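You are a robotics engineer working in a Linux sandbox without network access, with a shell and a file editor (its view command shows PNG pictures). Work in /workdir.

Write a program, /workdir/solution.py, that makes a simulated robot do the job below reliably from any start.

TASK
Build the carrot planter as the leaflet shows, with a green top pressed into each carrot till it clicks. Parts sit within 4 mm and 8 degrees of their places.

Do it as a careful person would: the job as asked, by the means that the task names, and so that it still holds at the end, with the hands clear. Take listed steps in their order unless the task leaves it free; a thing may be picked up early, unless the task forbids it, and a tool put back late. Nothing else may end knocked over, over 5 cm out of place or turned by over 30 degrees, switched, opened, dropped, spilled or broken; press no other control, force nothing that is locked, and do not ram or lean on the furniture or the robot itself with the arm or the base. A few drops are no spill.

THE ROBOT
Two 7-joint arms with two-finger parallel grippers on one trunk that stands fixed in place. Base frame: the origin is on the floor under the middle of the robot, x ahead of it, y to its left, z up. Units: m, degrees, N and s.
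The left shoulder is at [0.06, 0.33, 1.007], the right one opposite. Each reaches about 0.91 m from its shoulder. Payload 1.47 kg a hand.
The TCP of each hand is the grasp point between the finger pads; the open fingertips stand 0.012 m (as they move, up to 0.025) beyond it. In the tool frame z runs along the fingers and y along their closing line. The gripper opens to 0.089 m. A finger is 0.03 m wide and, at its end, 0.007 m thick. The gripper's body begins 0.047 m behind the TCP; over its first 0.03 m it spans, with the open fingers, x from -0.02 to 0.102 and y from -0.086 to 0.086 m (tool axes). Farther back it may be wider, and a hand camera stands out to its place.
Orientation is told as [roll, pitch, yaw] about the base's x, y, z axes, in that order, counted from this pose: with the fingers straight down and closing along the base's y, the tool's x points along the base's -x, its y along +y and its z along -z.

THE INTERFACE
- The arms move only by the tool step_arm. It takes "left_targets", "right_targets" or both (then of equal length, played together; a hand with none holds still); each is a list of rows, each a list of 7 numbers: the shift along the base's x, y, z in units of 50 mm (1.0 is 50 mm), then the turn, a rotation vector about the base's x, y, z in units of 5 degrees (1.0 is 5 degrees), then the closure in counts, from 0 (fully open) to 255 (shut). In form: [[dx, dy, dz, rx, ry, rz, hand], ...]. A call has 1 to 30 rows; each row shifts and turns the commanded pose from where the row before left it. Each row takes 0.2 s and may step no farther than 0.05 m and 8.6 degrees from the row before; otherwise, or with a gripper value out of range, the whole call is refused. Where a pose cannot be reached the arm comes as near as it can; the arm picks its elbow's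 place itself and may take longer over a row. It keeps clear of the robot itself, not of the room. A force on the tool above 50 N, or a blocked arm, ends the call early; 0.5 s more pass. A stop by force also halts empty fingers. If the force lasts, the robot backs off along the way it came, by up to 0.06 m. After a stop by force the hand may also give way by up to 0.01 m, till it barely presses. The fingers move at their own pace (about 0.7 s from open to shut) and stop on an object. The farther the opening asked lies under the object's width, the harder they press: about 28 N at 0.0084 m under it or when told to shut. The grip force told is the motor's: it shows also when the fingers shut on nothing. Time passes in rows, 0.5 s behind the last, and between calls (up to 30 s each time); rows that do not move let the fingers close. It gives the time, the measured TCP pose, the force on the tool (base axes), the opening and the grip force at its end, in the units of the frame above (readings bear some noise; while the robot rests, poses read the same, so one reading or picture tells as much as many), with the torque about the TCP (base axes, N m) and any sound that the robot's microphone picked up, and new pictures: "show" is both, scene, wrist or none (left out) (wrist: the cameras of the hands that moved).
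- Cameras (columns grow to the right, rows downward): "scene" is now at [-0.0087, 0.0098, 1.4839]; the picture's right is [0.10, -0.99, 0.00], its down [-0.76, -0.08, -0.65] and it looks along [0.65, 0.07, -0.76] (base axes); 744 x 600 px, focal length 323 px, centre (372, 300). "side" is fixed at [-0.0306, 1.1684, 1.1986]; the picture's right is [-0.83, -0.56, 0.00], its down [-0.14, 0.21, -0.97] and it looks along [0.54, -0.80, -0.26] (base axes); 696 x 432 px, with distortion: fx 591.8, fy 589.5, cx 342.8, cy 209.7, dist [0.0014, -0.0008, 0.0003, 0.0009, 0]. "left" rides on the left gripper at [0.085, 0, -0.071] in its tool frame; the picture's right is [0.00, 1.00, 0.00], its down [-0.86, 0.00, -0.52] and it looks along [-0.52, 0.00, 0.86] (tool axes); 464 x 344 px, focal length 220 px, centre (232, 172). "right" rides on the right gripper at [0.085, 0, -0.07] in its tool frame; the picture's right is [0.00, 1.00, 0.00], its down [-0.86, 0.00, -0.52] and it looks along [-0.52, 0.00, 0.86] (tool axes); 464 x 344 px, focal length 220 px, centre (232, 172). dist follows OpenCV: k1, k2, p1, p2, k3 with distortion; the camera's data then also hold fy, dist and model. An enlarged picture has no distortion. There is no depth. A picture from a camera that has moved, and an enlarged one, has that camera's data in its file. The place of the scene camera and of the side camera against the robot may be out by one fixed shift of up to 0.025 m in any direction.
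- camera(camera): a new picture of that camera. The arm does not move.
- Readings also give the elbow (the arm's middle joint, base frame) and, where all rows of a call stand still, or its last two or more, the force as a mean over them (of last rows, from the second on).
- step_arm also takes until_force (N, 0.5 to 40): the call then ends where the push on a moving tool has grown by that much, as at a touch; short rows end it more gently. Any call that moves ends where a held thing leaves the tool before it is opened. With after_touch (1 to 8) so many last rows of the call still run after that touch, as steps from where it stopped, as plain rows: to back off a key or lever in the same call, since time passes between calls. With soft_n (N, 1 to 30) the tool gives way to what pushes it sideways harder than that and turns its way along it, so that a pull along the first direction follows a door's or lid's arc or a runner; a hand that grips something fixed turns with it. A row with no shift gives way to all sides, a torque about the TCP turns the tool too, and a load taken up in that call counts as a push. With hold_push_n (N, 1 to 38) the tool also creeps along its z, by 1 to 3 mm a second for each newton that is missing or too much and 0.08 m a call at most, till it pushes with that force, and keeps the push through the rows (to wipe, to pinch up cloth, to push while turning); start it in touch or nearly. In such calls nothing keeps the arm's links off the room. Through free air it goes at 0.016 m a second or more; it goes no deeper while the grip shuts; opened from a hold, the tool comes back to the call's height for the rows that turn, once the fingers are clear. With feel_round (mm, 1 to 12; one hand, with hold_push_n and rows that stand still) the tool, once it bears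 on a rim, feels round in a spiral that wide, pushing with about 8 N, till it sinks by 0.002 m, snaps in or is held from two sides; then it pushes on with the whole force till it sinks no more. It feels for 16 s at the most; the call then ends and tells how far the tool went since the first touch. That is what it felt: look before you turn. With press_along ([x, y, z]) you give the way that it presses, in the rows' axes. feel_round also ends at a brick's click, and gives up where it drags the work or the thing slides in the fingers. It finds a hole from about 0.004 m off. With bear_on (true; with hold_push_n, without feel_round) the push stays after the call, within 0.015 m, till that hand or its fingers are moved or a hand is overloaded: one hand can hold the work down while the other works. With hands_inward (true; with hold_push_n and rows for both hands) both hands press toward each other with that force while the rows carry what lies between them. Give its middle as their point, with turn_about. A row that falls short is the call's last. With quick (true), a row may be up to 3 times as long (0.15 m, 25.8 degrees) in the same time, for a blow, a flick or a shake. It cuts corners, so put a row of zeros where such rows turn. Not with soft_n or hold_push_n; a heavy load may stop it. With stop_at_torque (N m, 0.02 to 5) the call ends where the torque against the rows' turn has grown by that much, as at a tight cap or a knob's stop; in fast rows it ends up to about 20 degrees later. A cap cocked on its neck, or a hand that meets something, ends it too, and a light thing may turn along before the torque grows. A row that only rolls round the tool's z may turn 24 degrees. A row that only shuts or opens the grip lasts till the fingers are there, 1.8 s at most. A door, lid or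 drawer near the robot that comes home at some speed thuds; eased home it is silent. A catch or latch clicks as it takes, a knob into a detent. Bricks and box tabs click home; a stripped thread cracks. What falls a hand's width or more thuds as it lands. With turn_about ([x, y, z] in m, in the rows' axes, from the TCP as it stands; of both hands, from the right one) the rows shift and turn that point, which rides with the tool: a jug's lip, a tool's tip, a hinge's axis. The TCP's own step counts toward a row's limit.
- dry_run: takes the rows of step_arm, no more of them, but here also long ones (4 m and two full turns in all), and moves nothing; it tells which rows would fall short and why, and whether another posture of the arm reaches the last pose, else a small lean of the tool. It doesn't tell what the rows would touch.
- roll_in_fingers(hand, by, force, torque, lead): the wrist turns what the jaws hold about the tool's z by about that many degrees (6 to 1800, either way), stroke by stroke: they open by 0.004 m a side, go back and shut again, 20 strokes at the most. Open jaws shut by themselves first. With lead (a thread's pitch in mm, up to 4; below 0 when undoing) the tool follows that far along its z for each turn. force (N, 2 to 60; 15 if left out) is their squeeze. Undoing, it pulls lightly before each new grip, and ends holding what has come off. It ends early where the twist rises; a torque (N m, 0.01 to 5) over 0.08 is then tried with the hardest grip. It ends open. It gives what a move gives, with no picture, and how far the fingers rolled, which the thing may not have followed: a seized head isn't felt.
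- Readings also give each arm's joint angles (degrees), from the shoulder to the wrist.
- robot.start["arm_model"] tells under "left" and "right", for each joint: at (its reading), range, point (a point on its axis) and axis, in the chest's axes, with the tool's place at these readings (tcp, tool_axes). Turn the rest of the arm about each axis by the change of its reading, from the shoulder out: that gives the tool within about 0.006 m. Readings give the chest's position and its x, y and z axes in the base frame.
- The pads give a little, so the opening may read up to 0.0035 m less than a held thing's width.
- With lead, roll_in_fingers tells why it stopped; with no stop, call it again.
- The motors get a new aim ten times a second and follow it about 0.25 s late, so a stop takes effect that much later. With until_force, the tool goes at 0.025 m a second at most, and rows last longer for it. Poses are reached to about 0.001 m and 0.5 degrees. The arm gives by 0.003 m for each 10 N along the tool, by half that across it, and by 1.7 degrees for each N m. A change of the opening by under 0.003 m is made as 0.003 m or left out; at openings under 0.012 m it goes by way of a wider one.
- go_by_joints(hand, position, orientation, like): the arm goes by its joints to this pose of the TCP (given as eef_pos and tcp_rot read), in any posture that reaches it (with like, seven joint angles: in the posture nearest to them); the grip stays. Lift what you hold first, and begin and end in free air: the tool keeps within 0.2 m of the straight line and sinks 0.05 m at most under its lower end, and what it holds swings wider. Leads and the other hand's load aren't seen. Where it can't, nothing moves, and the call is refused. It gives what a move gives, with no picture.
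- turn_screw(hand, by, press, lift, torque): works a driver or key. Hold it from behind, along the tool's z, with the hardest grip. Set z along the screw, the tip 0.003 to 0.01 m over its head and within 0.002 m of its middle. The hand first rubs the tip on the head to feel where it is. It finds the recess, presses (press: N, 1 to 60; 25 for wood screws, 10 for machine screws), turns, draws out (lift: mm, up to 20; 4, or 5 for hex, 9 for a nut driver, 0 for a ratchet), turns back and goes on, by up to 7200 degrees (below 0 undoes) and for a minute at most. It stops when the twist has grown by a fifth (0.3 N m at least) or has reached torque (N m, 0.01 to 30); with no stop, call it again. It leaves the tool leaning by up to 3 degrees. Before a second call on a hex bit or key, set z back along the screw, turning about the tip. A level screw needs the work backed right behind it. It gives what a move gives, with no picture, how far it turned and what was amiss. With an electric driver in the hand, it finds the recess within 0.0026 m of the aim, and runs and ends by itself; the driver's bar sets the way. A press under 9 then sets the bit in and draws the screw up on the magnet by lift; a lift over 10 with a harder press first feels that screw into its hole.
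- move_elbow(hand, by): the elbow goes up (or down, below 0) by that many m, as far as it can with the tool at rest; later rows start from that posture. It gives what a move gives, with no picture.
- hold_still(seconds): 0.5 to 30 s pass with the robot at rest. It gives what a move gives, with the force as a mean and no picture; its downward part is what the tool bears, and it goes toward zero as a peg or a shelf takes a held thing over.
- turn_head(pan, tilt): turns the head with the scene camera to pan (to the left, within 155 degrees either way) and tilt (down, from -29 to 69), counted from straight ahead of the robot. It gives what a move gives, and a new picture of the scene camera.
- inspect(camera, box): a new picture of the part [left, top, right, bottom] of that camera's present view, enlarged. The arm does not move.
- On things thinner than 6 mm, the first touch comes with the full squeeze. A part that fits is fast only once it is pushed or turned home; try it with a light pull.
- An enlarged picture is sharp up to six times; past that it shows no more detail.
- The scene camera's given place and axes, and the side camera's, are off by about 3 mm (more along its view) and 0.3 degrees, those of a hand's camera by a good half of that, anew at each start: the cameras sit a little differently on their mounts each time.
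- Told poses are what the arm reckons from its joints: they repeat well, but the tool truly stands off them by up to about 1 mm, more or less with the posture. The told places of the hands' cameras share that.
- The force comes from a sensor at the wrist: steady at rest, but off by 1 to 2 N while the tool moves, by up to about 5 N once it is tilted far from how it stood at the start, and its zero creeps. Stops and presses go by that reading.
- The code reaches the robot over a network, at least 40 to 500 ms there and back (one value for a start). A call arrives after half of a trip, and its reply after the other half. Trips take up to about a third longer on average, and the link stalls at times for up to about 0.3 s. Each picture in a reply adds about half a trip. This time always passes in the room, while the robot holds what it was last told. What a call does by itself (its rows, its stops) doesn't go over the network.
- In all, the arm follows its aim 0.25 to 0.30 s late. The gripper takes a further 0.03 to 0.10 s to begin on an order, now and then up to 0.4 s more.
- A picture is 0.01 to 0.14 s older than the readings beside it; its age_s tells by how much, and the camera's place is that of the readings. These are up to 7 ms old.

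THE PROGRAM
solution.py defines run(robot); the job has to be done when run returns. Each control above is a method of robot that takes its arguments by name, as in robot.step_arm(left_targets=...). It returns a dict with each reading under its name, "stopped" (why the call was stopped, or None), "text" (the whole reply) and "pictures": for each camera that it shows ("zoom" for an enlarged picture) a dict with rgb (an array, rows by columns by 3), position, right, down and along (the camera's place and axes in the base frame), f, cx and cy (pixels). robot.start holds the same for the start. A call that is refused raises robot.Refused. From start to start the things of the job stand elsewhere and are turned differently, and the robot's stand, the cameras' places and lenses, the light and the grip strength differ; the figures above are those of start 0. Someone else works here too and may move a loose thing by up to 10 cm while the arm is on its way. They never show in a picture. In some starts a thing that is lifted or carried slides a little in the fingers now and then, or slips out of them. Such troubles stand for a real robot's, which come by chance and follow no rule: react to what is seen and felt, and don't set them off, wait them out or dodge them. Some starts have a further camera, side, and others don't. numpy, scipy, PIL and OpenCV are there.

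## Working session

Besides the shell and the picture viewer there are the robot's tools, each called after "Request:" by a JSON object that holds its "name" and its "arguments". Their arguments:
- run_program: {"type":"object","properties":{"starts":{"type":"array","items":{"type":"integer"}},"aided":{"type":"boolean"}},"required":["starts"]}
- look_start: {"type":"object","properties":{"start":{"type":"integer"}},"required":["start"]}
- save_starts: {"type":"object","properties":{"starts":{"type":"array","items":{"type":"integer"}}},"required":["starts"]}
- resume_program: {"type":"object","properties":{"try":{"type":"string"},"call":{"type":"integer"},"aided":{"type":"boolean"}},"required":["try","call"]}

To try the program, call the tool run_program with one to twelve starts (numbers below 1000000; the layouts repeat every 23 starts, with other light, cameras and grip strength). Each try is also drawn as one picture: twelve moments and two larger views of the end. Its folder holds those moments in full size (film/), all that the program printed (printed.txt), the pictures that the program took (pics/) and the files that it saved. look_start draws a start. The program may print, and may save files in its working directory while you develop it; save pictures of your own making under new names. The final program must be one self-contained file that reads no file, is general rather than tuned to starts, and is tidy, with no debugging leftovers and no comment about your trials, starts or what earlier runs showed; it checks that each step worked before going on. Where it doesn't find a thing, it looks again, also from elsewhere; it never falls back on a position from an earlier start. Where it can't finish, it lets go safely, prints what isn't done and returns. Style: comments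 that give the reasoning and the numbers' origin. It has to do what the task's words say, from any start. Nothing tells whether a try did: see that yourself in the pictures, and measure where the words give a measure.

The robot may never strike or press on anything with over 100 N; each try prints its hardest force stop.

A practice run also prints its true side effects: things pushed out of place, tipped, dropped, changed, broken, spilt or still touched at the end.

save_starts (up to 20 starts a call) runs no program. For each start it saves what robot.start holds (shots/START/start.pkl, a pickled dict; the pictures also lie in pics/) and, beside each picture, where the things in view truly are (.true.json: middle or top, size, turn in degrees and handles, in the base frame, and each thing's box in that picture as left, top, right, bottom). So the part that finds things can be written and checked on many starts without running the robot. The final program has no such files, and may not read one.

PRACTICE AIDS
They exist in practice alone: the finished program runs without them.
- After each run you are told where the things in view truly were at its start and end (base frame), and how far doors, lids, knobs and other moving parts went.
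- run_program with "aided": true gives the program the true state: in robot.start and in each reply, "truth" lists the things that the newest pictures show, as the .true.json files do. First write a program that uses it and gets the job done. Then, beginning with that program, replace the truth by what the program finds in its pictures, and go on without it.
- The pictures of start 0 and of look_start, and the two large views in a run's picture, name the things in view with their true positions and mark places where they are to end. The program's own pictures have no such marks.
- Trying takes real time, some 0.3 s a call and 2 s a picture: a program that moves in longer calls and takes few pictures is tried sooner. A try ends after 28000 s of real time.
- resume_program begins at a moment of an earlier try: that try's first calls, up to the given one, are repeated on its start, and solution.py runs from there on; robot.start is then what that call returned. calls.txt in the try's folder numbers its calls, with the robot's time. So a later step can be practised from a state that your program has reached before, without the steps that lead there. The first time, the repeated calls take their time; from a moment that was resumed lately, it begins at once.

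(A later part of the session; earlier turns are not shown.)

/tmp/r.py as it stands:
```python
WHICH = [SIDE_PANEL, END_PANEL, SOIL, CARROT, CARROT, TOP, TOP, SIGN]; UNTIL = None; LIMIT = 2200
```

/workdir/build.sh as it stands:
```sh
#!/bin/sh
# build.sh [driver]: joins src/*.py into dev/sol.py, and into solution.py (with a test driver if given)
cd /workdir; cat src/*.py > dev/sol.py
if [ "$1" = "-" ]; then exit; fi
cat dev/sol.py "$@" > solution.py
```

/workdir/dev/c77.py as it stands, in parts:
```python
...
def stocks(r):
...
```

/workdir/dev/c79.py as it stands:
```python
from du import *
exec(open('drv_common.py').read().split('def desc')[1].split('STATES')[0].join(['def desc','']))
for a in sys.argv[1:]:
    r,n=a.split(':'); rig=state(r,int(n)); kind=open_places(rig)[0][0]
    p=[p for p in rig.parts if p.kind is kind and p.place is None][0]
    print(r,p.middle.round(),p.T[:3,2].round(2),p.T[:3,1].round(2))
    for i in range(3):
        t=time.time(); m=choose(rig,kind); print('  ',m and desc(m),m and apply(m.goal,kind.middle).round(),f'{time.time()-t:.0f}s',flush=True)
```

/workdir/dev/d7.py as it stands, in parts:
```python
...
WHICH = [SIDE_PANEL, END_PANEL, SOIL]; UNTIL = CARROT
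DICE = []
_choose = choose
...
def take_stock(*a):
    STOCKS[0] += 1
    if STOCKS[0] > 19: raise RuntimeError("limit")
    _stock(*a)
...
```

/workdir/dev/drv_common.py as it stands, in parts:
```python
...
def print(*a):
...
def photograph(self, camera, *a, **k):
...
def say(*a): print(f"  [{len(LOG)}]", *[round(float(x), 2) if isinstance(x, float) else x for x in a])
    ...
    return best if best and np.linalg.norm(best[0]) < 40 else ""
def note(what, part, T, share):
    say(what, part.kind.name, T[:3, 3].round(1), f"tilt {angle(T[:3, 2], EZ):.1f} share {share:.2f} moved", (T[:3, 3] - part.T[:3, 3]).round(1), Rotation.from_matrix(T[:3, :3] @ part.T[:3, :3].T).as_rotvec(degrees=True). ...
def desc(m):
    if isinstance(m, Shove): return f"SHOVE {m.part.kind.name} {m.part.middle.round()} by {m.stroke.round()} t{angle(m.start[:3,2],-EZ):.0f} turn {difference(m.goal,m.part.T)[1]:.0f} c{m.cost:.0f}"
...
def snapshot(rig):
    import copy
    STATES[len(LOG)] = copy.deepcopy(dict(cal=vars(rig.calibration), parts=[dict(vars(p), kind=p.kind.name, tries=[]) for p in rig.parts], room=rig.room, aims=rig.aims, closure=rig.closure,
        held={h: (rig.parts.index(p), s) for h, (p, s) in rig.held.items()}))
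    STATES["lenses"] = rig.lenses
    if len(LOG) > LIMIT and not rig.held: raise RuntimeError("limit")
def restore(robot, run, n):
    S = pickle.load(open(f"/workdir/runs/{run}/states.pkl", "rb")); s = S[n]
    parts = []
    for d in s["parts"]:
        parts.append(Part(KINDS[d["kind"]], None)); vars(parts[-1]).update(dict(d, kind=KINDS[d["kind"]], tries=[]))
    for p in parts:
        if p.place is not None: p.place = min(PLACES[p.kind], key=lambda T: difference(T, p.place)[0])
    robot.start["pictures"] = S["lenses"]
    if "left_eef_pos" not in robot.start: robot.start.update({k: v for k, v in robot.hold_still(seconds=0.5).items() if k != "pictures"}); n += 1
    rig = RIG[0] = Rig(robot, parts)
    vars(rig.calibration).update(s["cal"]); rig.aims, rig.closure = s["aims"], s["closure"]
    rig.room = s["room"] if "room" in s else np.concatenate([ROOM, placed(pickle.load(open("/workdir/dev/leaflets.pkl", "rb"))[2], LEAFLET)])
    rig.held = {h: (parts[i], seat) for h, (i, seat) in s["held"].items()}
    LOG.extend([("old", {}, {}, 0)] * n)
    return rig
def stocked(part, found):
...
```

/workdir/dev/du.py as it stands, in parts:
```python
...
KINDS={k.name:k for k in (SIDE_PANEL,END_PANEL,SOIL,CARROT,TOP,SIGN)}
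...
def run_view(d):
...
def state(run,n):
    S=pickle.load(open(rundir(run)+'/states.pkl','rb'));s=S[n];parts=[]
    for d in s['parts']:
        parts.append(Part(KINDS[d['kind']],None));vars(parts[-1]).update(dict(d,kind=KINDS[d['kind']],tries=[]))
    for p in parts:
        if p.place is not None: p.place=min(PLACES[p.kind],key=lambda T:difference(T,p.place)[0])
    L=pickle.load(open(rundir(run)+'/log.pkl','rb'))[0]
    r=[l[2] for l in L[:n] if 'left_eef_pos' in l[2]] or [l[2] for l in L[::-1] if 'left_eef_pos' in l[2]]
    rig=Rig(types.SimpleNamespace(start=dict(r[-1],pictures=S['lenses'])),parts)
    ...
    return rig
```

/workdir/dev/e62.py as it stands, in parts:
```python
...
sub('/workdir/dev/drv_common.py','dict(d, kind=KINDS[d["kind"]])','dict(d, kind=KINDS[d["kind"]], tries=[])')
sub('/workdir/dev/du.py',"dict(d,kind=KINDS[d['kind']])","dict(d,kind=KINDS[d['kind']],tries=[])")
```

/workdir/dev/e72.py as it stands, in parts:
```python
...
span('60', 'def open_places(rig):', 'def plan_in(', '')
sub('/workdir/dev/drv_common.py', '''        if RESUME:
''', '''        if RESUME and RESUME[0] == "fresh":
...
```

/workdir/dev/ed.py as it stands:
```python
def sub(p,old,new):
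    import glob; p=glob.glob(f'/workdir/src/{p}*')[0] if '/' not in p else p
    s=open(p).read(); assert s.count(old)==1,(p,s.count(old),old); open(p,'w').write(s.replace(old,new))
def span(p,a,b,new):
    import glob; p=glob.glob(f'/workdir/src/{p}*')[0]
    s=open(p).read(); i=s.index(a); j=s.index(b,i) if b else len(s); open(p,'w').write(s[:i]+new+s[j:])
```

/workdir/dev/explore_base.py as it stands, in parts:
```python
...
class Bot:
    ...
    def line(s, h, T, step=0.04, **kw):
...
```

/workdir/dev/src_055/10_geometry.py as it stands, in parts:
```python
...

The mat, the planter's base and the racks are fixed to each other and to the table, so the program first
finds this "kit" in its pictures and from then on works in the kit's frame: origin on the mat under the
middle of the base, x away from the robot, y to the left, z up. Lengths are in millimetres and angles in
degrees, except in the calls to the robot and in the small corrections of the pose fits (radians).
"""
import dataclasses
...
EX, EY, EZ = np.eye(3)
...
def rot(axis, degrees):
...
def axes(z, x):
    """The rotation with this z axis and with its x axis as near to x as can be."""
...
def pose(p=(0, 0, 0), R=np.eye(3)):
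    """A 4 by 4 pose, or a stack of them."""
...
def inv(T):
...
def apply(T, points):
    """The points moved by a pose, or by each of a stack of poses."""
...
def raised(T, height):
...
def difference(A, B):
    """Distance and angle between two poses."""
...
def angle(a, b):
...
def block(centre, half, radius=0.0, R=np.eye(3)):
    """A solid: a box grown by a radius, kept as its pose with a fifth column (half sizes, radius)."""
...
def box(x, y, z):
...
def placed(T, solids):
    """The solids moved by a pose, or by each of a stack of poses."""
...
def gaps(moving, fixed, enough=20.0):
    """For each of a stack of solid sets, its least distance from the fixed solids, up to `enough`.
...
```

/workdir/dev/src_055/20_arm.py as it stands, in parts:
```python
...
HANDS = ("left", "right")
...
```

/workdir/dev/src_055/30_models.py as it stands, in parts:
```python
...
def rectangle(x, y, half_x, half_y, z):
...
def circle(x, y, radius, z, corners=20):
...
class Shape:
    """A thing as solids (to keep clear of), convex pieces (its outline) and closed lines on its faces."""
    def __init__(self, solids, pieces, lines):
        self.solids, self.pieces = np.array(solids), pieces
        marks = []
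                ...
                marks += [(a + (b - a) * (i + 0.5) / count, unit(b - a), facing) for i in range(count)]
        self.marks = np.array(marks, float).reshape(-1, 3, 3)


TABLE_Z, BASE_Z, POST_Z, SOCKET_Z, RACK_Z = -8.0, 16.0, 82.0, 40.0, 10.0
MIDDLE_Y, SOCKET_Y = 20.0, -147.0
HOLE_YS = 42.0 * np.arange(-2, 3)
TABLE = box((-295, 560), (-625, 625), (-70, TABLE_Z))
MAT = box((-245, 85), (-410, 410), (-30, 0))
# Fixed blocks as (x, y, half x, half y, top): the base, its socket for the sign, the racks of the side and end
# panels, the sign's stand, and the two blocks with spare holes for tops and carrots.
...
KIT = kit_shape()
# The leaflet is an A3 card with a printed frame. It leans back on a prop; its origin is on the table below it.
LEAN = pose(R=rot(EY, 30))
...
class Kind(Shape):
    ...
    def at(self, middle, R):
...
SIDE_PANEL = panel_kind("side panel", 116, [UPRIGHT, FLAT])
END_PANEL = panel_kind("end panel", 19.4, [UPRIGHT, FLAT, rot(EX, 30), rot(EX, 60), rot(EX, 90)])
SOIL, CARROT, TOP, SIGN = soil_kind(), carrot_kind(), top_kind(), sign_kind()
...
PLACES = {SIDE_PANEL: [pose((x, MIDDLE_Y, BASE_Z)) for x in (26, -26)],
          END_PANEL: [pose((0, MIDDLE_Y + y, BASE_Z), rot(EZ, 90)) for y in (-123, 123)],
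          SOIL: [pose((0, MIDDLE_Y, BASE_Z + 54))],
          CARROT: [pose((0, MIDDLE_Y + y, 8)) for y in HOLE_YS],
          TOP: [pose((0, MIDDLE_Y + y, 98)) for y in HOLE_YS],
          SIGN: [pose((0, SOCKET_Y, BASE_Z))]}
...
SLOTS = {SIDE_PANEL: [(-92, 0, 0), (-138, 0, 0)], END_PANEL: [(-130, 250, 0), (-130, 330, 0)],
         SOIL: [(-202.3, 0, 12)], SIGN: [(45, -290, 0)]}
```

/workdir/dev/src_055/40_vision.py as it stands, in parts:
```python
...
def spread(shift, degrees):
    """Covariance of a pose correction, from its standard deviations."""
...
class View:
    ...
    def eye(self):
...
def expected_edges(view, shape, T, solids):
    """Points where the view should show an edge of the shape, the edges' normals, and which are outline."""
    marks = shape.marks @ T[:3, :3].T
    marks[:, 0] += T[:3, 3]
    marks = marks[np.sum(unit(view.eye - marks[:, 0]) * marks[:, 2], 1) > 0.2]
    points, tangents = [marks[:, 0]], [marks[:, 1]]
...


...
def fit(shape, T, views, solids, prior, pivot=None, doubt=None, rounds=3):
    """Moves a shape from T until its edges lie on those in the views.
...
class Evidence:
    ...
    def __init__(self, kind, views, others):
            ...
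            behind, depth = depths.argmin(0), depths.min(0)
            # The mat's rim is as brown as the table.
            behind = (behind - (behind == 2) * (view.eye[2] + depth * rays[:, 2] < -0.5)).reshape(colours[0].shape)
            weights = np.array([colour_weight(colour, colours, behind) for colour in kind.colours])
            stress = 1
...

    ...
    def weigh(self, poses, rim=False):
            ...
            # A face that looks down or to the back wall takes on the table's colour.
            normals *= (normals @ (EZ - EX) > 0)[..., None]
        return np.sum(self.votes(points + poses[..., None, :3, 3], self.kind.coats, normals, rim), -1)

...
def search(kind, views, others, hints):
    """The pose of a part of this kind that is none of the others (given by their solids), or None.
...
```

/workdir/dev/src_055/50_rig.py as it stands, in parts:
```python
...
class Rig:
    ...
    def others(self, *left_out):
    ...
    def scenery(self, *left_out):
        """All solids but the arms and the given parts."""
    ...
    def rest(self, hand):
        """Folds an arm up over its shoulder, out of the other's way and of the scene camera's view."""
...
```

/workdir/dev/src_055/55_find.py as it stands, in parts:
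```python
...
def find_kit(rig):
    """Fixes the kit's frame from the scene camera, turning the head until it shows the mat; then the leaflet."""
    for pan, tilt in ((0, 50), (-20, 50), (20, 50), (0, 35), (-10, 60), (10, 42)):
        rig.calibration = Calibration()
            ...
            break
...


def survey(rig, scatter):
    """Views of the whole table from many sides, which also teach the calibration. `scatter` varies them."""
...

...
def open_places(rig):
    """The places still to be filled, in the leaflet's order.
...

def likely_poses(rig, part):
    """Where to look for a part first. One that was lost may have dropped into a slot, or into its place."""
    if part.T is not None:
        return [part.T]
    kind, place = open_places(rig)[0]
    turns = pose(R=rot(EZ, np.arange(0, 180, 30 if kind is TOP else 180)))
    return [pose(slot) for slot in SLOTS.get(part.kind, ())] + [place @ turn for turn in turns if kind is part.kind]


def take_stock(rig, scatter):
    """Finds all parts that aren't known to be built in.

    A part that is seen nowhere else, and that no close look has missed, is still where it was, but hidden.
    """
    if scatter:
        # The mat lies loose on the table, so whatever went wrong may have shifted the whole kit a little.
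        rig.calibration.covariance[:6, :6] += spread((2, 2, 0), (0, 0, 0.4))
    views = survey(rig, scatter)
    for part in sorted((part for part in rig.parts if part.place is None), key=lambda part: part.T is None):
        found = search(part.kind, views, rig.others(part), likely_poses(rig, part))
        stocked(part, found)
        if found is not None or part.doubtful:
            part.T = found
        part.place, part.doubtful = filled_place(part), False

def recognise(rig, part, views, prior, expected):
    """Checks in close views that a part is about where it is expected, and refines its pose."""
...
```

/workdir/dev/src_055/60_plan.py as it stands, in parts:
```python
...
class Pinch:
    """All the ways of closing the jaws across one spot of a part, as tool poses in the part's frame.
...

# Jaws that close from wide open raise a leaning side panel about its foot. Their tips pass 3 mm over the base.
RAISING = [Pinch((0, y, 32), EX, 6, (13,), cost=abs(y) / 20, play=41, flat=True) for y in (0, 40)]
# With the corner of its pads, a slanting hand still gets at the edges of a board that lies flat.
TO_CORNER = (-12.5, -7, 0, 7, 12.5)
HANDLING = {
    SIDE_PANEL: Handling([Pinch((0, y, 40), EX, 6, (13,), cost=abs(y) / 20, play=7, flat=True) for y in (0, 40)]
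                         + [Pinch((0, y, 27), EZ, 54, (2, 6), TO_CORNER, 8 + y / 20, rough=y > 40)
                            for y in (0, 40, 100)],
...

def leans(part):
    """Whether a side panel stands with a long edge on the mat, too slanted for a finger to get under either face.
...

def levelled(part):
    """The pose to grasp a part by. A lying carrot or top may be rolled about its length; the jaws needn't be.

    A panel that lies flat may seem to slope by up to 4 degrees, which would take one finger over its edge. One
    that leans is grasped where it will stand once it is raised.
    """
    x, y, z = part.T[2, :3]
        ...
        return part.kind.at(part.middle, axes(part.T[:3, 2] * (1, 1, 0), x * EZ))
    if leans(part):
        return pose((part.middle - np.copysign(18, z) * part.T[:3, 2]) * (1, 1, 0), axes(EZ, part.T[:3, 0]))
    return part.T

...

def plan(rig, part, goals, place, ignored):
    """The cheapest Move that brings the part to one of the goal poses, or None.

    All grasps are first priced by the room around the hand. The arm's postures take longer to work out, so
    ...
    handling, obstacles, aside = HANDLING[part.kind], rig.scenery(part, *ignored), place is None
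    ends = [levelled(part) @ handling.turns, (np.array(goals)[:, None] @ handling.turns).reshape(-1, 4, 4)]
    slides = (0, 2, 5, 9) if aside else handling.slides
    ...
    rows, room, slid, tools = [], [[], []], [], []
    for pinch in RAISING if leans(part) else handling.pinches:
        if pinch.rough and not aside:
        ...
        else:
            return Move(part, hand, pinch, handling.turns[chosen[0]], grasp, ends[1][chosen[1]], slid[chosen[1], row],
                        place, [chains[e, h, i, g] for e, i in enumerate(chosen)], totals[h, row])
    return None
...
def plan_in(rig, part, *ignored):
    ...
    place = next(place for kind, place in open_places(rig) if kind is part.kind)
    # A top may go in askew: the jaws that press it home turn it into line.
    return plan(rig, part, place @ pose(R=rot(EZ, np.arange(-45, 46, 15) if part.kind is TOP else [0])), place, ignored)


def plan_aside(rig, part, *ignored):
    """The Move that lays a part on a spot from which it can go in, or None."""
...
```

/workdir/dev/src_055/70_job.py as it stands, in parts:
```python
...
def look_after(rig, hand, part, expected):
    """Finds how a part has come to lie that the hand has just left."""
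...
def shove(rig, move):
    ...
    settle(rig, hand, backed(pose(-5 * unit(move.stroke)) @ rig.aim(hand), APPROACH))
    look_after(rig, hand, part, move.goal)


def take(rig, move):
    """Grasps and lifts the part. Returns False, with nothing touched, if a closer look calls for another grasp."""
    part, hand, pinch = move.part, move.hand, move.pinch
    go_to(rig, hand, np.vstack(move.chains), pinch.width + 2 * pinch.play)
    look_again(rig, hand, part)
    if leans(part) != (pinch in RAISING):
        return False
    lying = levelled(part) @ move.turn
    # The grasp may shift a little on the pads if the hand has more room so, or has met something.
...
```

```bash
cd /workdir/dev && cat > e90.py <<'E'
from ed import *
sub('10','''The mat, the planter's base and the racks are fixed to each other and to the table, so the program first
finds this "kit" in its pictures and from then on works in the kit's frame: origin on the mat under the
middle of the base, x away from the robot, y to the left, z up. Lengths are in millimetres and angles in
degrees, except in the calls to the robot and in the small corrections of the pose fits (radians).
''','''The mat and the racks are fixed to the table, and the planter's base stands among them. The program first
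finds this "kit" in its pictures and from then on works in the kit's frame: origin on the mat where the
middle of the base belongs, x away from the robot, y to the left, z up. Lengths are in millimetres and angles
in degrees, except in the calls to the robot and in the small corrections of the pose fits (radians).
''')
sub('30','''        self.marks = np.array(marks, float).reshape(-1, 3, 3)
''','''        self.marks = np.array(marks, float).reshape(-1, 3, 3)

    def marks_at(self, T):
        """Points on the lines, each with the line's direction and the face's normal, for the thing at a pose."""
        return self.marks @ T[:3, :3].T + np.outer((1, 0, 0), T[:3, 3])
''')
span('30','# Fixed blocks as','# The leaflet is an A3','''# Wooden blocks as (x, y, half x, half y, top): the base, its socket for the sign, the racks of the side and end
# panels, the sign's stand, and the two blocks with spare holes for tops and carrots.
BLOCKS = [(0, 0, 50, 175, BASE_Z), (0, SOCKET_Y, 13.9, 13.9, SOCKET_Z), (-115, 0, 34.7, 125.3, RACK_Z),
          (-130, 290, 15.7, 72.2, RACK_Z), (45, -290, 17.7, 17.7, 22), (-77.5, -305, 50.4, 77.9, 12),
          (7.5, 305, 55, 82.4, 32)]


def blocks_shape(blocks, solids, lines):
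    """Some blocks, together with further solids and lines that face upward."""
    return Shape(solids + [box((x - a, x + a), (y - b, y + b), (-20, z)) for x, y, a, b, z in blocks], [],
                 [(line, EZ) for line in lines + [rectangle(*sizes) for sizes in blocks]])


def fixtures_shape():
    solids = [TABLE, MAT] + [box((-232, -172), (y - 5, y + 5), (0, 12)) for y in (-105, 105)]
    lines = [rectangle(-80, 0, 165, 410, 0)]
    for (x, y, _, _, z), radius in zip(BLOCKS[-2:], (3.9, 10.55)):
        lines += [circle(x + 32.5 * (-1) ** i, y + 30 * i, radius, z) for i in range(-2, 3)]
    return blocks_shape(BLOCKS[2:], solids, lines)


def base_shape():
    solids, lines = [], [rectangle(0, SOCKET_Y, 5.6, 5.6, SOCKET_Z)]
    lines += [circle(0, MIDDLE_Y + y, 6.05, BASE_Z) for y in HOLE_YS]
    post = [(15, 112), (22.35, 112), (22.35, 117.1), (29.65, 117.1), (29.65, 112), (37, 112), (37, 134), (15, 134),
            (15, 126.65), (20.05, 126.65), (20.05, 119.35), (15, 119.35)]
    for a, b in itertools.product((-1, 1), repeat=2):
        solids.append(block((26 * a, MIDDLE_Y + 123 * b, POST_Z / 2), (11, 11, POST_Z / 2)))
        lines.append(np.array([(a * x, MIDDLE_Y + b * y, POST_Z) for x, y in post]))
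    return blocks_shape(BLOCKS[:2], solids, lines)


FIXTURES, BASE = fixtures_shape(), base_shape()
''')
sub('30','''         SOIL: [(-202.3, 0, 12)], SIGN: [(45, -290, 0)]}
''','''         SOIL: [(-202.3, 0, 12)], SIGN: [(45, -290, 0)]}


class Kit(Shape):
    """The fixtures together with the planter's base, which stands loosely on the mat at the pose `planter`."""

    def __init__(self):
        super().__init__([], [], [])
        self.planter = np.eye(4)
        self.move_planter(np.eye(4))

    def move_planter(self, T):
        """Gives the base a new pose. The places go along."""
        for place in itertools.chain(*PLACES.values()):
            place[:] = T @ inv(self.planter) @ place
        self.planter, self.marks = T, np.concatenate([FIXTURES.marks, BASE.marks_at(T)])
        self.solids = np.concatenate([FIXTURES.solids, placed(T, BASE.solids)])


KIT = Kit()
''')
sub('40','''    marks = shape.marks @ T[:3, :3].T
    marks[:, 0] += T[:3, 3]
''','''    marks = shape.marks_at(T)
''')
sub('40','''            # The mat's rim is as brown as the table.
            behind = (behind - (behind == 2) * (view.eye[2] + depth * rays[:, 2] < -0.5)).reshape(colours[0].shape)
''','''            # The mat's rim is as brown as the table, and below the table's edge is its white frame.
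            height = view.eye[2] + depth * rays[:, 2] + 0.5
            behind = np.where(height < TABLE_Z, 0, behind - (behind == 2) * (height < 0)).reshape(colours[0].shape)
''')
sub('40','normals @ (EZ - EX) > 0','normals @ (4 * EZ - EX) > 0')
sub('55','''    for pan, tilt in ((0, 50),''','''    KIT.move_planter(np.eye(4))
    for pan, tilt in ((0, 50),''')
sub('55','''def survey(rig''','''def follow_planter(rig):
    """Looks whether the base has been moved on the mat, which takes only a few newtons. Built-in parts go along."""
    for hand in HANDS:
        rig.rest(hand)
    view, solids = rig.photograph("scene", rectangle(-40, 0, 200, 240, 0)), rig.scenery()
    view.T = inv(fit(FIXTURES, np.eye(4), [view], solids, spread((3, 3, 0.1), (0.01, 0.01, 1)), 0 * EZ)[0]) @ view.T
    for shift in sorted(itertools.product(range(-100, 101, 20), range(-100, 101, 20), [0]), key=np.linalg.norm):
        T, _, share = fit(BASE, pose(shift) @ KIT.planter, [view], solids, spread((7, 7, 0.1), (0.01, 0.01, 3)), 0 * EZ)
        if share > 0.7:
            change = T @ inv(KIT.planter)
            say("planter", shift, np.round(difference(T, KIT.planter), 2), share)
            # The fit repeats to about 0.2 mm, and one degree moves the base's ends by 3 mm.
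            if np.dot(difference(T, KIT.planter), (1, 3)) > 0.6:
                for part in rig.parts:
                    part.T = part.T if part.place is None else change @ part.T
                KIT.move_planter(T)
            return


def survey(rig''')
sub('55','''    if scatter:
        # The mat lies loose on the table, so whatever went wrong may have shifted the whole kit a little.
        rig.calibration.covariance[:6, :6] += spread((2, 2, 0), (0, 0, 0.4))
    views = survey(rig, scatter)
    for part in sorted((part for part in rig.parts if part.place is None), key=lambda part: part.T is None):
        found = search(part.kind, views, rig.others(part), likely_poses(rig, part))
        stocked(part, found)
        if found is not None or part.doubtful:
            part.T = found
''','''    follow_planter(rig)
    views = survey(rig, scatter)
    for part in sorted((part for part in rig.parts if part.place is None), key=lambda part: part.T is None):
        # An end panel in its grooves is too deep in the shade for a search, but can be told from an empty place.
        kind, place = open_places(rig)[0]
        missed = kind is part.kind is END_PANEL and (part.doubtful or part.T is None)
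        if not (missed and recognise(rig, part, views, spread(0.5, 0.5), place)):
            found = search(part.kind, views, rig.others(part), likely_poses(rig, part))
            stocked(part, found)
            if found is not None or part.doubtful:
                part.T = found
''')
sub('60','''# Jaws that close from wide open raise a leaning side panel about its foot. Their tips pass 3 mm over the base.
RAISING = [Pinch((0, y, 32), EX, 6, (13,), cost=abs(y) / 20, play=41, flat=True) for y in (0, 40)]
''','''# Jaws that close from wide open raise a leaning side panel about its foot. Their tips pass over base and rack.
RAISING = [Pinch((0, y, 32), EX, 6, (13, 8, 4), cost=y / 20, play=41, flat=True) for y in (0, 40)]
''')
sub('60','''[Pinch((0, y, 40), EX, 6, (13,), cost=abs(y) / 20, play=7, flat=True) for y in (0, 40)]
''','''[Pinch((0, y, 40), EX, 6, (13,), cost=(y / 28) ** 2, play=7, flat=True) for y in (0, 40, 90)]
                         + [Pinch((0, 0, 49), EX, 6, (6, 2), cost=5, flat=True)]
''')
span('60','def leans(part)','def levelled','''def raising_turn(part):
    """How closing jaws raise a leaning side panel, in its own frame; None if it doesn't lean on a long edge.

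    They turn it by 50 degrees at most, for at over 63 the pads' friction would hold it down.
    """
    up = np.copysign(1, part.T[2, 2]) * part.T[:3, 2]
    if part.kind is not SIDE_PANEL or abs(part.T[2, 1]) > 0.05 or not 30 < angle(up, EZ) < 77:
        return None
    pivot = part.middle - 18 * up
    T = pose(pivot, rot(np.cross(up, EZ), min(angle(up, EZ), 50))) @ pose(-pivot) @ part.T
    before, after = apply(np.array([part.T, T]), part.kind.corners)[..., 2].min(1)
    return inv(part.T) @ raised(T, max(before, 0) - after)


''')
sub('60','''which would take one finger over its edge. One
    that leans is grasped where it will stand once it is raised.
''','''which would take one finger over its edge.
''')
sub('60','''    if leans(part):
        return pose((part.middle - np.copysign(18, z) * part.T[:3, 2]) * (1, 1, 0), axes(EZ, part.T[:3, 0]))
''','')
sub('60','''def plan(rig, part, goals, place, ignored):
    """The cheapest Move that brings the part to one of the goal poses, or None.
''','''def plan(rig, part, goals, place, ignored, raising=None):
    """The cheapest Move that brings the part to one of the goal poses, or None. `raising` is a raising_turn.
''')
sub('60','''    ends = [levelled(part) @ handling.turns, (np''','''    pinches, turns = (handling.pinches, handling.turns) if raising is None else (RAISING, raising @ handling.turns)
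    ends = [levelled(part) @ turns, (np''')
sub('60','for pinch in RAISING if leans(part) else handling.pinches:','for pinch in pinches:')
sub('60','''pinch, handling.turns[chosen[0]], grasp, ends[1][chosen[1]], slid[chosen[1], row],
                        place, [chains''','''pinch, turns[chosen[0]], grasp, ends[1][chosen[1]], slid[chosen[1], row], place,
                        [chains''')
sub('60','''    # A top may go in askew: the jaws that press it home turn it into line.
    return plan(rig, part, place @ pose(R=rot(EZ, np.arange(-45, 46, 15) if part.kind is TOP else [0])), place, ignored)
''','''    # A top may go in askew: the jaws that press it home turn it into line.
    goals = place @ pose(R=rot(EZ, np.arange(-45, 46, 15) if part.kind is TOP else [0]))
    move, raising = plan(rig, part, goals, place, ignored), raising_turn(part)
    return move if move or raising is None else plan(rig, part, goals, place, ignored, raising)
''')
sub('70','''    if leans(part) != (pinch in RAISING):
        return False
''','')
sub('/workdir/dev/drv_common.py','''"moved", (T[:3, 3] - part.T[:3, 3])''' if 0 else '''def note(what, part, T, share):
''','''def note(what, part, T, share):
    if part.T is None: return say(what, part.kind.name, share)
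''')
E
python e90.py && cd .. && ./build.sh - && cd dev && python c77.py "side panel" 1 055_start{22,20,17,15} 2>&1 | head -70
```

```text
Still running in the background as job /tmp/bash_jobs.1000/6cbcc717195d (pid 17707).
```

```bash
cd /workdir/dev && python c79.py 055_start15:103 055_start15:124 055_start15:178 055_start20:70 055_start17:69 052_start0:148 2>&1 | tail -40
```

```text
055_start15 [-79.  -4.  13.] [ 0.92  0.   -0.39] [-0.  1.  0.]
   side panel [-79.  -4.  13.] l w6 d13.0 o0 tilt 17>0 az-90 slide 0 cost 5.0 [-26.  20.  43.] 0s
   side panel [-79.  -4.  13.] l w6 d13.0 o0 tilt 17>0 az-90 slide 0 cost 5.0 [-26.  20.  43.] 0s
   side panel [-79.  -4.  13.] l w6 d13.0 o0 tilt 17>0 az-90 slide 0 cost 5.0 [-26.  20.  43.] 0s
055_start15 [-76.   8.  12.] [ 0.93  0.   -0.36] [0. 1. 0.]
   side panel [-76.   8.  12.] l w6 d13.0 o0 tilt 19>0 az-90 slide 0 cost 3.9 [-26.  20.  43.] 0s
   side panel [-76.   8.  12.] l w6 d13.0 o0 tilt 19>0 az-90 slide 0 cost 3.9 [-26.  20.  43.] 0s
   side panel [-76.   8.  12.] l w6 d13.0 o0 tilt 19>0 az-90 slide 0 cost 3.9 [-26.  20.  43.] 0s
055_start15 [-75.  30.  11.] [ 0.95  0.02 -0.32] [-0.02  1.    0.01]
   side panel [-75.  30.  11.] l w6 d8.0 o0 tilt 21>0 az-90 slide 0 cost 5.8 [-26.  20.  43.] 0s
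   side panel [-75.  30.  11.] l w6 d8.0 o0 tilt 21>0 az-90 slide 0 cost 5.8 [-26.  20.  43.] 0s
   side panel [-75.  30.  11.] l w6 d8.0 o0 tilt 21>0 az-90 slide 0 cost 5.8 [-26.  20.  43.] 0s
055_start20 [-114.    1.   21.] [ 0.94  0.   -0.35] [-0.  1.  0.]
   side panel [-143.    0.   27.] r w6 d6.0 o0 tilt 9>0 az-90 slide 0 cost 9.7 [26. 20. 43.] 0s
   side panel [-143.    0.   27.] r w6 d6.0 o0 tilt 9>0 az-90 slide 0 cost 9.7 [26. 20. 43.] 0s
   side panel [-143.    0.   27.] r w6 d6.0 o0 tilt 9>0 az-90 slide 0 cost 9.7 [26. 20. 43.] 0s
055_start17 [-115.    2.   22.] [ 0.95 -0.   -0.33] [0. 1. 0.]
   side panel [-142.    0.   27.] r w6 d6.0 o-0 tilt 32>30 az90 slide 0 cost 12.1 [26. 20. 43.] 0s
   side panel [-142.    0.   27.] r w6 d6.0 o-0 tilt 32>30 az90 slide 0 cost 12.1 [26. 20. 43.] 0s
   side panel [-142.    0.   27.] r w6 d6.0 o-0 tilt 32>30 az90 slide 0 cost 12.1 [26. 20. 43.] 0s
052_start0 [-57.  -8.  19.] [-0.75  0.01 -0.67] [-0.02 -1.   -0.  ]
   side panel [-57.  -8.  19.] l w6 d13.0 o0 tilt 0>0 az-90 slide 0 cost 2.9 [-26.  20.  43.] 0s
   side panel [-57.  -8.  19.] l w6 d13.0 o0 tilt 0>0 az-90 slide 0 cost 2.9 [-26.  20.  43.] 0s
   side panel [-57.  -8.  19.] l w6 d13.0 o0 tilt 0>0 az-90 slide 0 cost 2.9 [-26.  20.  43.] 0s
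```

```bash
sleep 200; cat /tmp/bash_jobs.1000/6cbcc717195d/stdout; cat /tmp/bash_jobs.1000/6cbcc717195d/rc
```

```text
cat: /tmp/bash_jobs.1000/6cbcc717195d/rc: No such file or directory
```

```bash
cat /tmp/bash_jobs.1000/6cbcc717195d/stdout; top -bn1 | head -10; pkill -INT -f c77.py; sleep 3; cat /tmp/bash_jobs.1000/6cbcc717195d/stdout | cut -c1-150
```

```text
top - 20:02:41 up 23:09,  0 users,  load average: 1.02, 1.04, 0.95
Tasks: 82 total, 2 running, 80 sleep, 0 d-sleep, 0 stopped, 0 zombie
%Cpu(s): 48.8 us,  2.3 sy,  0.0 ni, 46.5 id,  2.3 wa,  0.0 hi,  0.0 si,  0.0 st 
MiB Mem :   3984.7 total,   3107.2 free,    683.2 used,    490.3 buff/cache     
MiB Swap:      0.0 total,      0.0 free,      0.0 used.   3301.5 avail Mem 

  PID USER      PR  NI    VIRT    RES    SHR S  %CPU  %MEM     TIME+ COMMAND
17713 agent     20   0  843700 343872  55392 R 104.0   8.4  20:21.54 python3.13
    1 root      10 -10   67248  14832  10044 S   0.0   0.4   8:28.15 process_a+
    2 root      20   0       0      0      0 S   0.0   0.0   0:00.02 kthreadd
t22 76: [-138.   -0.   29.] e2.0 [-8. 11. 40.] e1.5 29s
t22 145: none [31. 23. 44.] e6.1 39s
t22 172: [28. 20. 44.] e2.2 none 56s
t22 200: [28. 20. 44.] e2.2 none 46s
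t22 239: none [26. 20. 44.] e0.6 40s
t22 279: none [27. 20. 44.] e0.8 41s
t22 318: none [30. 20. 43.] e3.9 33s
t22 348: none [26. 20. 43.] e0.4 34s
t22 374: [27. 20. 44.] e1.1 none 49s
t22 414: none [28. 20. 44.] e2.3 53s
t22 440: [27. 20. 44.] e1.4 none 55s
t22 471: [26. 20. 43.] e0.4 none 67s
t22 500: [26. 20. 44.] e0.9 none 84s
t22 535: none [27. 20. 44.] e1.7 63s
t22 564: [28. 20. 44.] e1.8 none 120s
t22 605: none [26. 20. 45.] e1.3 52s
t22 644: none [26. 20. 43.] e0.4 37s
t22 673: [27. 19. 43.] e1.5 none 55s
t20 70: [-143.    0.   27.] e1.3 [-115.    1.   21.] e1.9 13s
t20 329: [-115.   -1.   21.] e1.1 none 61s
t20 367: [-115.   -1.   21.] e0.9 [-124.    0.   12.] e13.2 5s
t20 414: [-115.   -1.   21.] e1.1 [-142.   -1.   26.] e1.4 7s
t20 504: [-115.   -1.   20.] e1.2 [-139.   -1.   28.] e4.5 20s
t20 545: [-115.    9.    8.] e24.1 [-105.   -1.   30.] e3.7 7s
t20 625: [-105.    2.   19.] e9.7 [-135.    0.   27.] e1.4 48s
t20 662: [-104.    2.   21.] e8.2 [-134.    0.   28.] e0.6 4s
t20 777: [-100.    3.   27.] e4.8 [-134.    1.   31.] e4.0 7s
t20 808: [-99.  -0.  28.] e3.9 [-127.    1.   34.] e9.5 7s
t20 834: [-99.  -1.  28.] e4.2 [-131.    1.   30.] e4.0 7s
t20 859: [-99.  -0.  28.] e4.3 [-132.    1.   31.] e4.6 7s
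t20 886: [-99.  -1.  28.] e4.6 [-131.    1.   30.] e4.0 7s
t20 916: [-99.   1.  28.] e4.6 [-136.    1.   28.] e2.1 4s
t20 943: [-100.   -1.   27.] e4.0 [-134.    1.   29.] e1.7 4s
t20 969: [-98.  -1.  29.] e5.2 [-134.    1.   28.] e0.7 4s
t20 994: [-103.   -1.   32.] e2.7 [-134.    1.   28.] e0.8 4s
t20 1023: [-103.   -0.   32.] e2.5 [-134.    1.   27.] e0.4 4s
t17 69: [-142.    0.   27.] e1.4 [-115.    2.   22.] e2.5 17s
t17 119: [-116.   -1.   17.] e4.3 none 55s
Traceback (most recent call last):
  File "/workdir/dev/c77.py", line 24, in <module>
    p.T=search(p.kind,views,Rig.others(rig,p),[p.T] if p.T is not None else [pose(x) for x in SLOTS.get(p.kind,())])
        ~~~~~~^^^^^^^^^^^^^^^^^^^^^^^^^^^^^^^^^^^^^^^^^^^^^^^^^^^^^^^^^^^^^^^^^^^^^^^^^^^^^^^^^^^^^^^^^^^^^^^^^^^^^^
  File "/workdir/dev/sol.py", line 991, in search
    T, share = fit_lengthwise(kind, rough, views, solids, prior, doubt=spread(kind.radius / 30, 1))
               ~~~~~~~~~~~~~~^^^^^^^^^^^^^^^^^^^^^^^^^^^^^^^^^^^^^^^^^^^^^^^^^^^^^^^^^^^^^^^^^^^^^^
  File "/workdir/dev/sol.py", line 750, in fit_lengthwise
    slid, _, slid_share = max((fit(kind, T @ pose(y * EY), views, solids, spread(2.5, 1))
                          ~~~^^^^^^^^^^^^^^^^^^^^^^^^^^^^^^^^^^^^^^^^^^^^^^^^^^^^^^^^^^^^
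  File "/workdir/dev/sol.py", line 750, in <genexpr>
    slid, _, slid_share = max((fit(kind, T @ pose(y * EY), views, solids, spread(2.5, 1))
                               ~~~^^^^^^^^^^^^^^^^^^^^^^^^^^^^^^^^^^^^^^^^^^^^^^^^^^^^^^^
  File "/workdir/dev/sol.py", line 727, in fit
    steps += np.linalg.solve(normal, pull[..., None])[..., 0]
             ~~~~~~~~~~~~~~~^^^^^^^^^^^^^^^^^^^^^^^^^
KeyboardInterrupt
```

```bash
cd /workdir/dev && cat > e91.py <<'E'
from ed import *
span('55','def likely_poses','def take_stock','''def likely_poses(rig, part):
    """Where to look for a part first.

    One that was lost may have dropped into a slot or into its place; a side panel also between the posts.
    """
    if part.T is not None:
        return [part.T]
    kind, place = open_places(rig)[0]
    nearby = list(pose(R=rot(EZ, np.arange(0, 180, 30 if kind is TOP else 180))))
    poses = [pose(slot) for slot in SLOTS.get(part.kind, ())] + [place @ turn for turn in nearby if kind is part.kind]
    if part.kind is SIDE_PANEL:
        poses += [KIT.planter @ SIDE_PANEL.at((x, MIDDLE_Y, BASE_Z + 25), rot(EY, 4 * x)) for x in (-6, 6)]
    return poses


'''.replace('nearby = list(pose(R=rot(EZ, np.arange(0, 180, 30 if kind is TOP else 180))))','turns = pose(R=rot(EZ, np.arange(0, 180, 30 if kind is TOP else 180)))').replace('in nearby','in turns'))
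E
python e91.py; ../build.sh -; cat > c84.py <<'E'
from du import *
from c77 import stocks
kind=SIDE_PANEL
for ds,th in list(stocks('055_start22'))[2+int(sys.argv[1]):14:2]:
    parts=[(KINDS[k],T) for k,T in ds[-1]['parts'] if T is not None]
    views=[run_view(d) for d in ds]; t=time.time()
    others=[placed(T,k.solids) for k,T in parts if T[0,3]>-300]
    T=search(kind,views,others,[pose(s) for s in SLOTS[kind]]+[PLACES[kind][1]]+[SIDE_PANEL.at((x, MIDDLE_Y, BASE_Z + 25), rot(EY, 4 * x)) for x in (-6, 6)])
    print(ds[-1]['n'],T is not None and (apply(T,kind.middle).round(),T[:3,2].round(2),T[:3,1].round(2)),round(time.time()-t),flush=True)
E
python c84.py 0 & python c84.py 1; wait
```

```text
145 (array([-7., 11., 42.]), array([-0.51, -0.04,  0.86]), array([-0.07,  1.  ,  0.  ])) 11
172 (array([-8., 11., 41.]), array([-0.46, -0.03,  0.89]), array([-0.07,  1.  ,  0.  ])) 14
239 (array([-8., 11., 41.]), array([-0.47, -0.03,  0.88]), array([-0.07,  1.  ,  0.  ])) 14
200 False 37
279 (array([-6., 11., 42.]), array([-0.52, -0.04,  0.85]), array([-0.07,  1.  ,  0.  ])) 11
348 (array([-7., 12., 42.]), array([-0.52, -0.04,  0.86]), array([-0.07,  1.  ,  0.  ])) 8
414 (array([-8., 11., 41.]), array([-0.46, -0.03,  0.89]), array([-0.07,  1.  ,  0.  ])) 5
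318 False 49
374 (array([-8., 11., 41.]), array([-0.46, -0.03,  0.89]), array([-0.07,  1.  ,  0.  ])) 7
471 (array([-7., 11., 42.]), array([-0.52, -0.04,  0.85]), array([-0.07,  1.  ,  0.  ])) 14
440 (array([-8., 11., 41.]), array([-0.47, -0.03,  0.88]), array([-0.07,  1.  ,  0.  ])) 8
500 (array([-7., 11., 40.]), array([-0.47, -0.04,  0.88]), array([-0.07,  1.  ,  0.  ])) 16
```

```bash
cd /workdir && python - <<'E'
import sys; sys.path.insert(0,'dev')
from ed import *
sub('/workdir/dev/drv_common.py','room=rig.room, aims','room=rig.room, planter=KIT.planter, aims')
sub('/workdir/dev/drv_common.py','''s = S[n]
    parts = []
''','''s = S[n]
    parts = []; KIT.move_planter(s.get("planter", np.eye(4)))
''')
sub('/workdir/dev/du.py','''s=S[n];parts=[]
''','''s=S[n];parts=[];KIT.move_planter(s.get("planter", np.eye(4)))
''')
sub('/workdir/dev/d7.py','STOCKS[0] > 19','STOCKS[0] > MOST')
sub('/workdir/dev/d7.py','DICE = []','DICE = []; MOST = 19')
sub('70','''    look_after(rig, hand, part, move.goal)


def take''','''    look_after(rig, hand, part, move.goal)
    if gaps(part.solids, placed(KIT.planter, BASE.solids)) < 10:
        follow_planter(rig)


def take''')
E
echo 'WHICH=[SIDE_PANEL]*3; UNTIL=END_PANEL; LIMIT=650; MOST=12' > /tmp/r.py; ./build.sh dev/drv_common.py dev/d7.py /tmp/r.py; python -c "import solution"
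```

```text
(no output)
```

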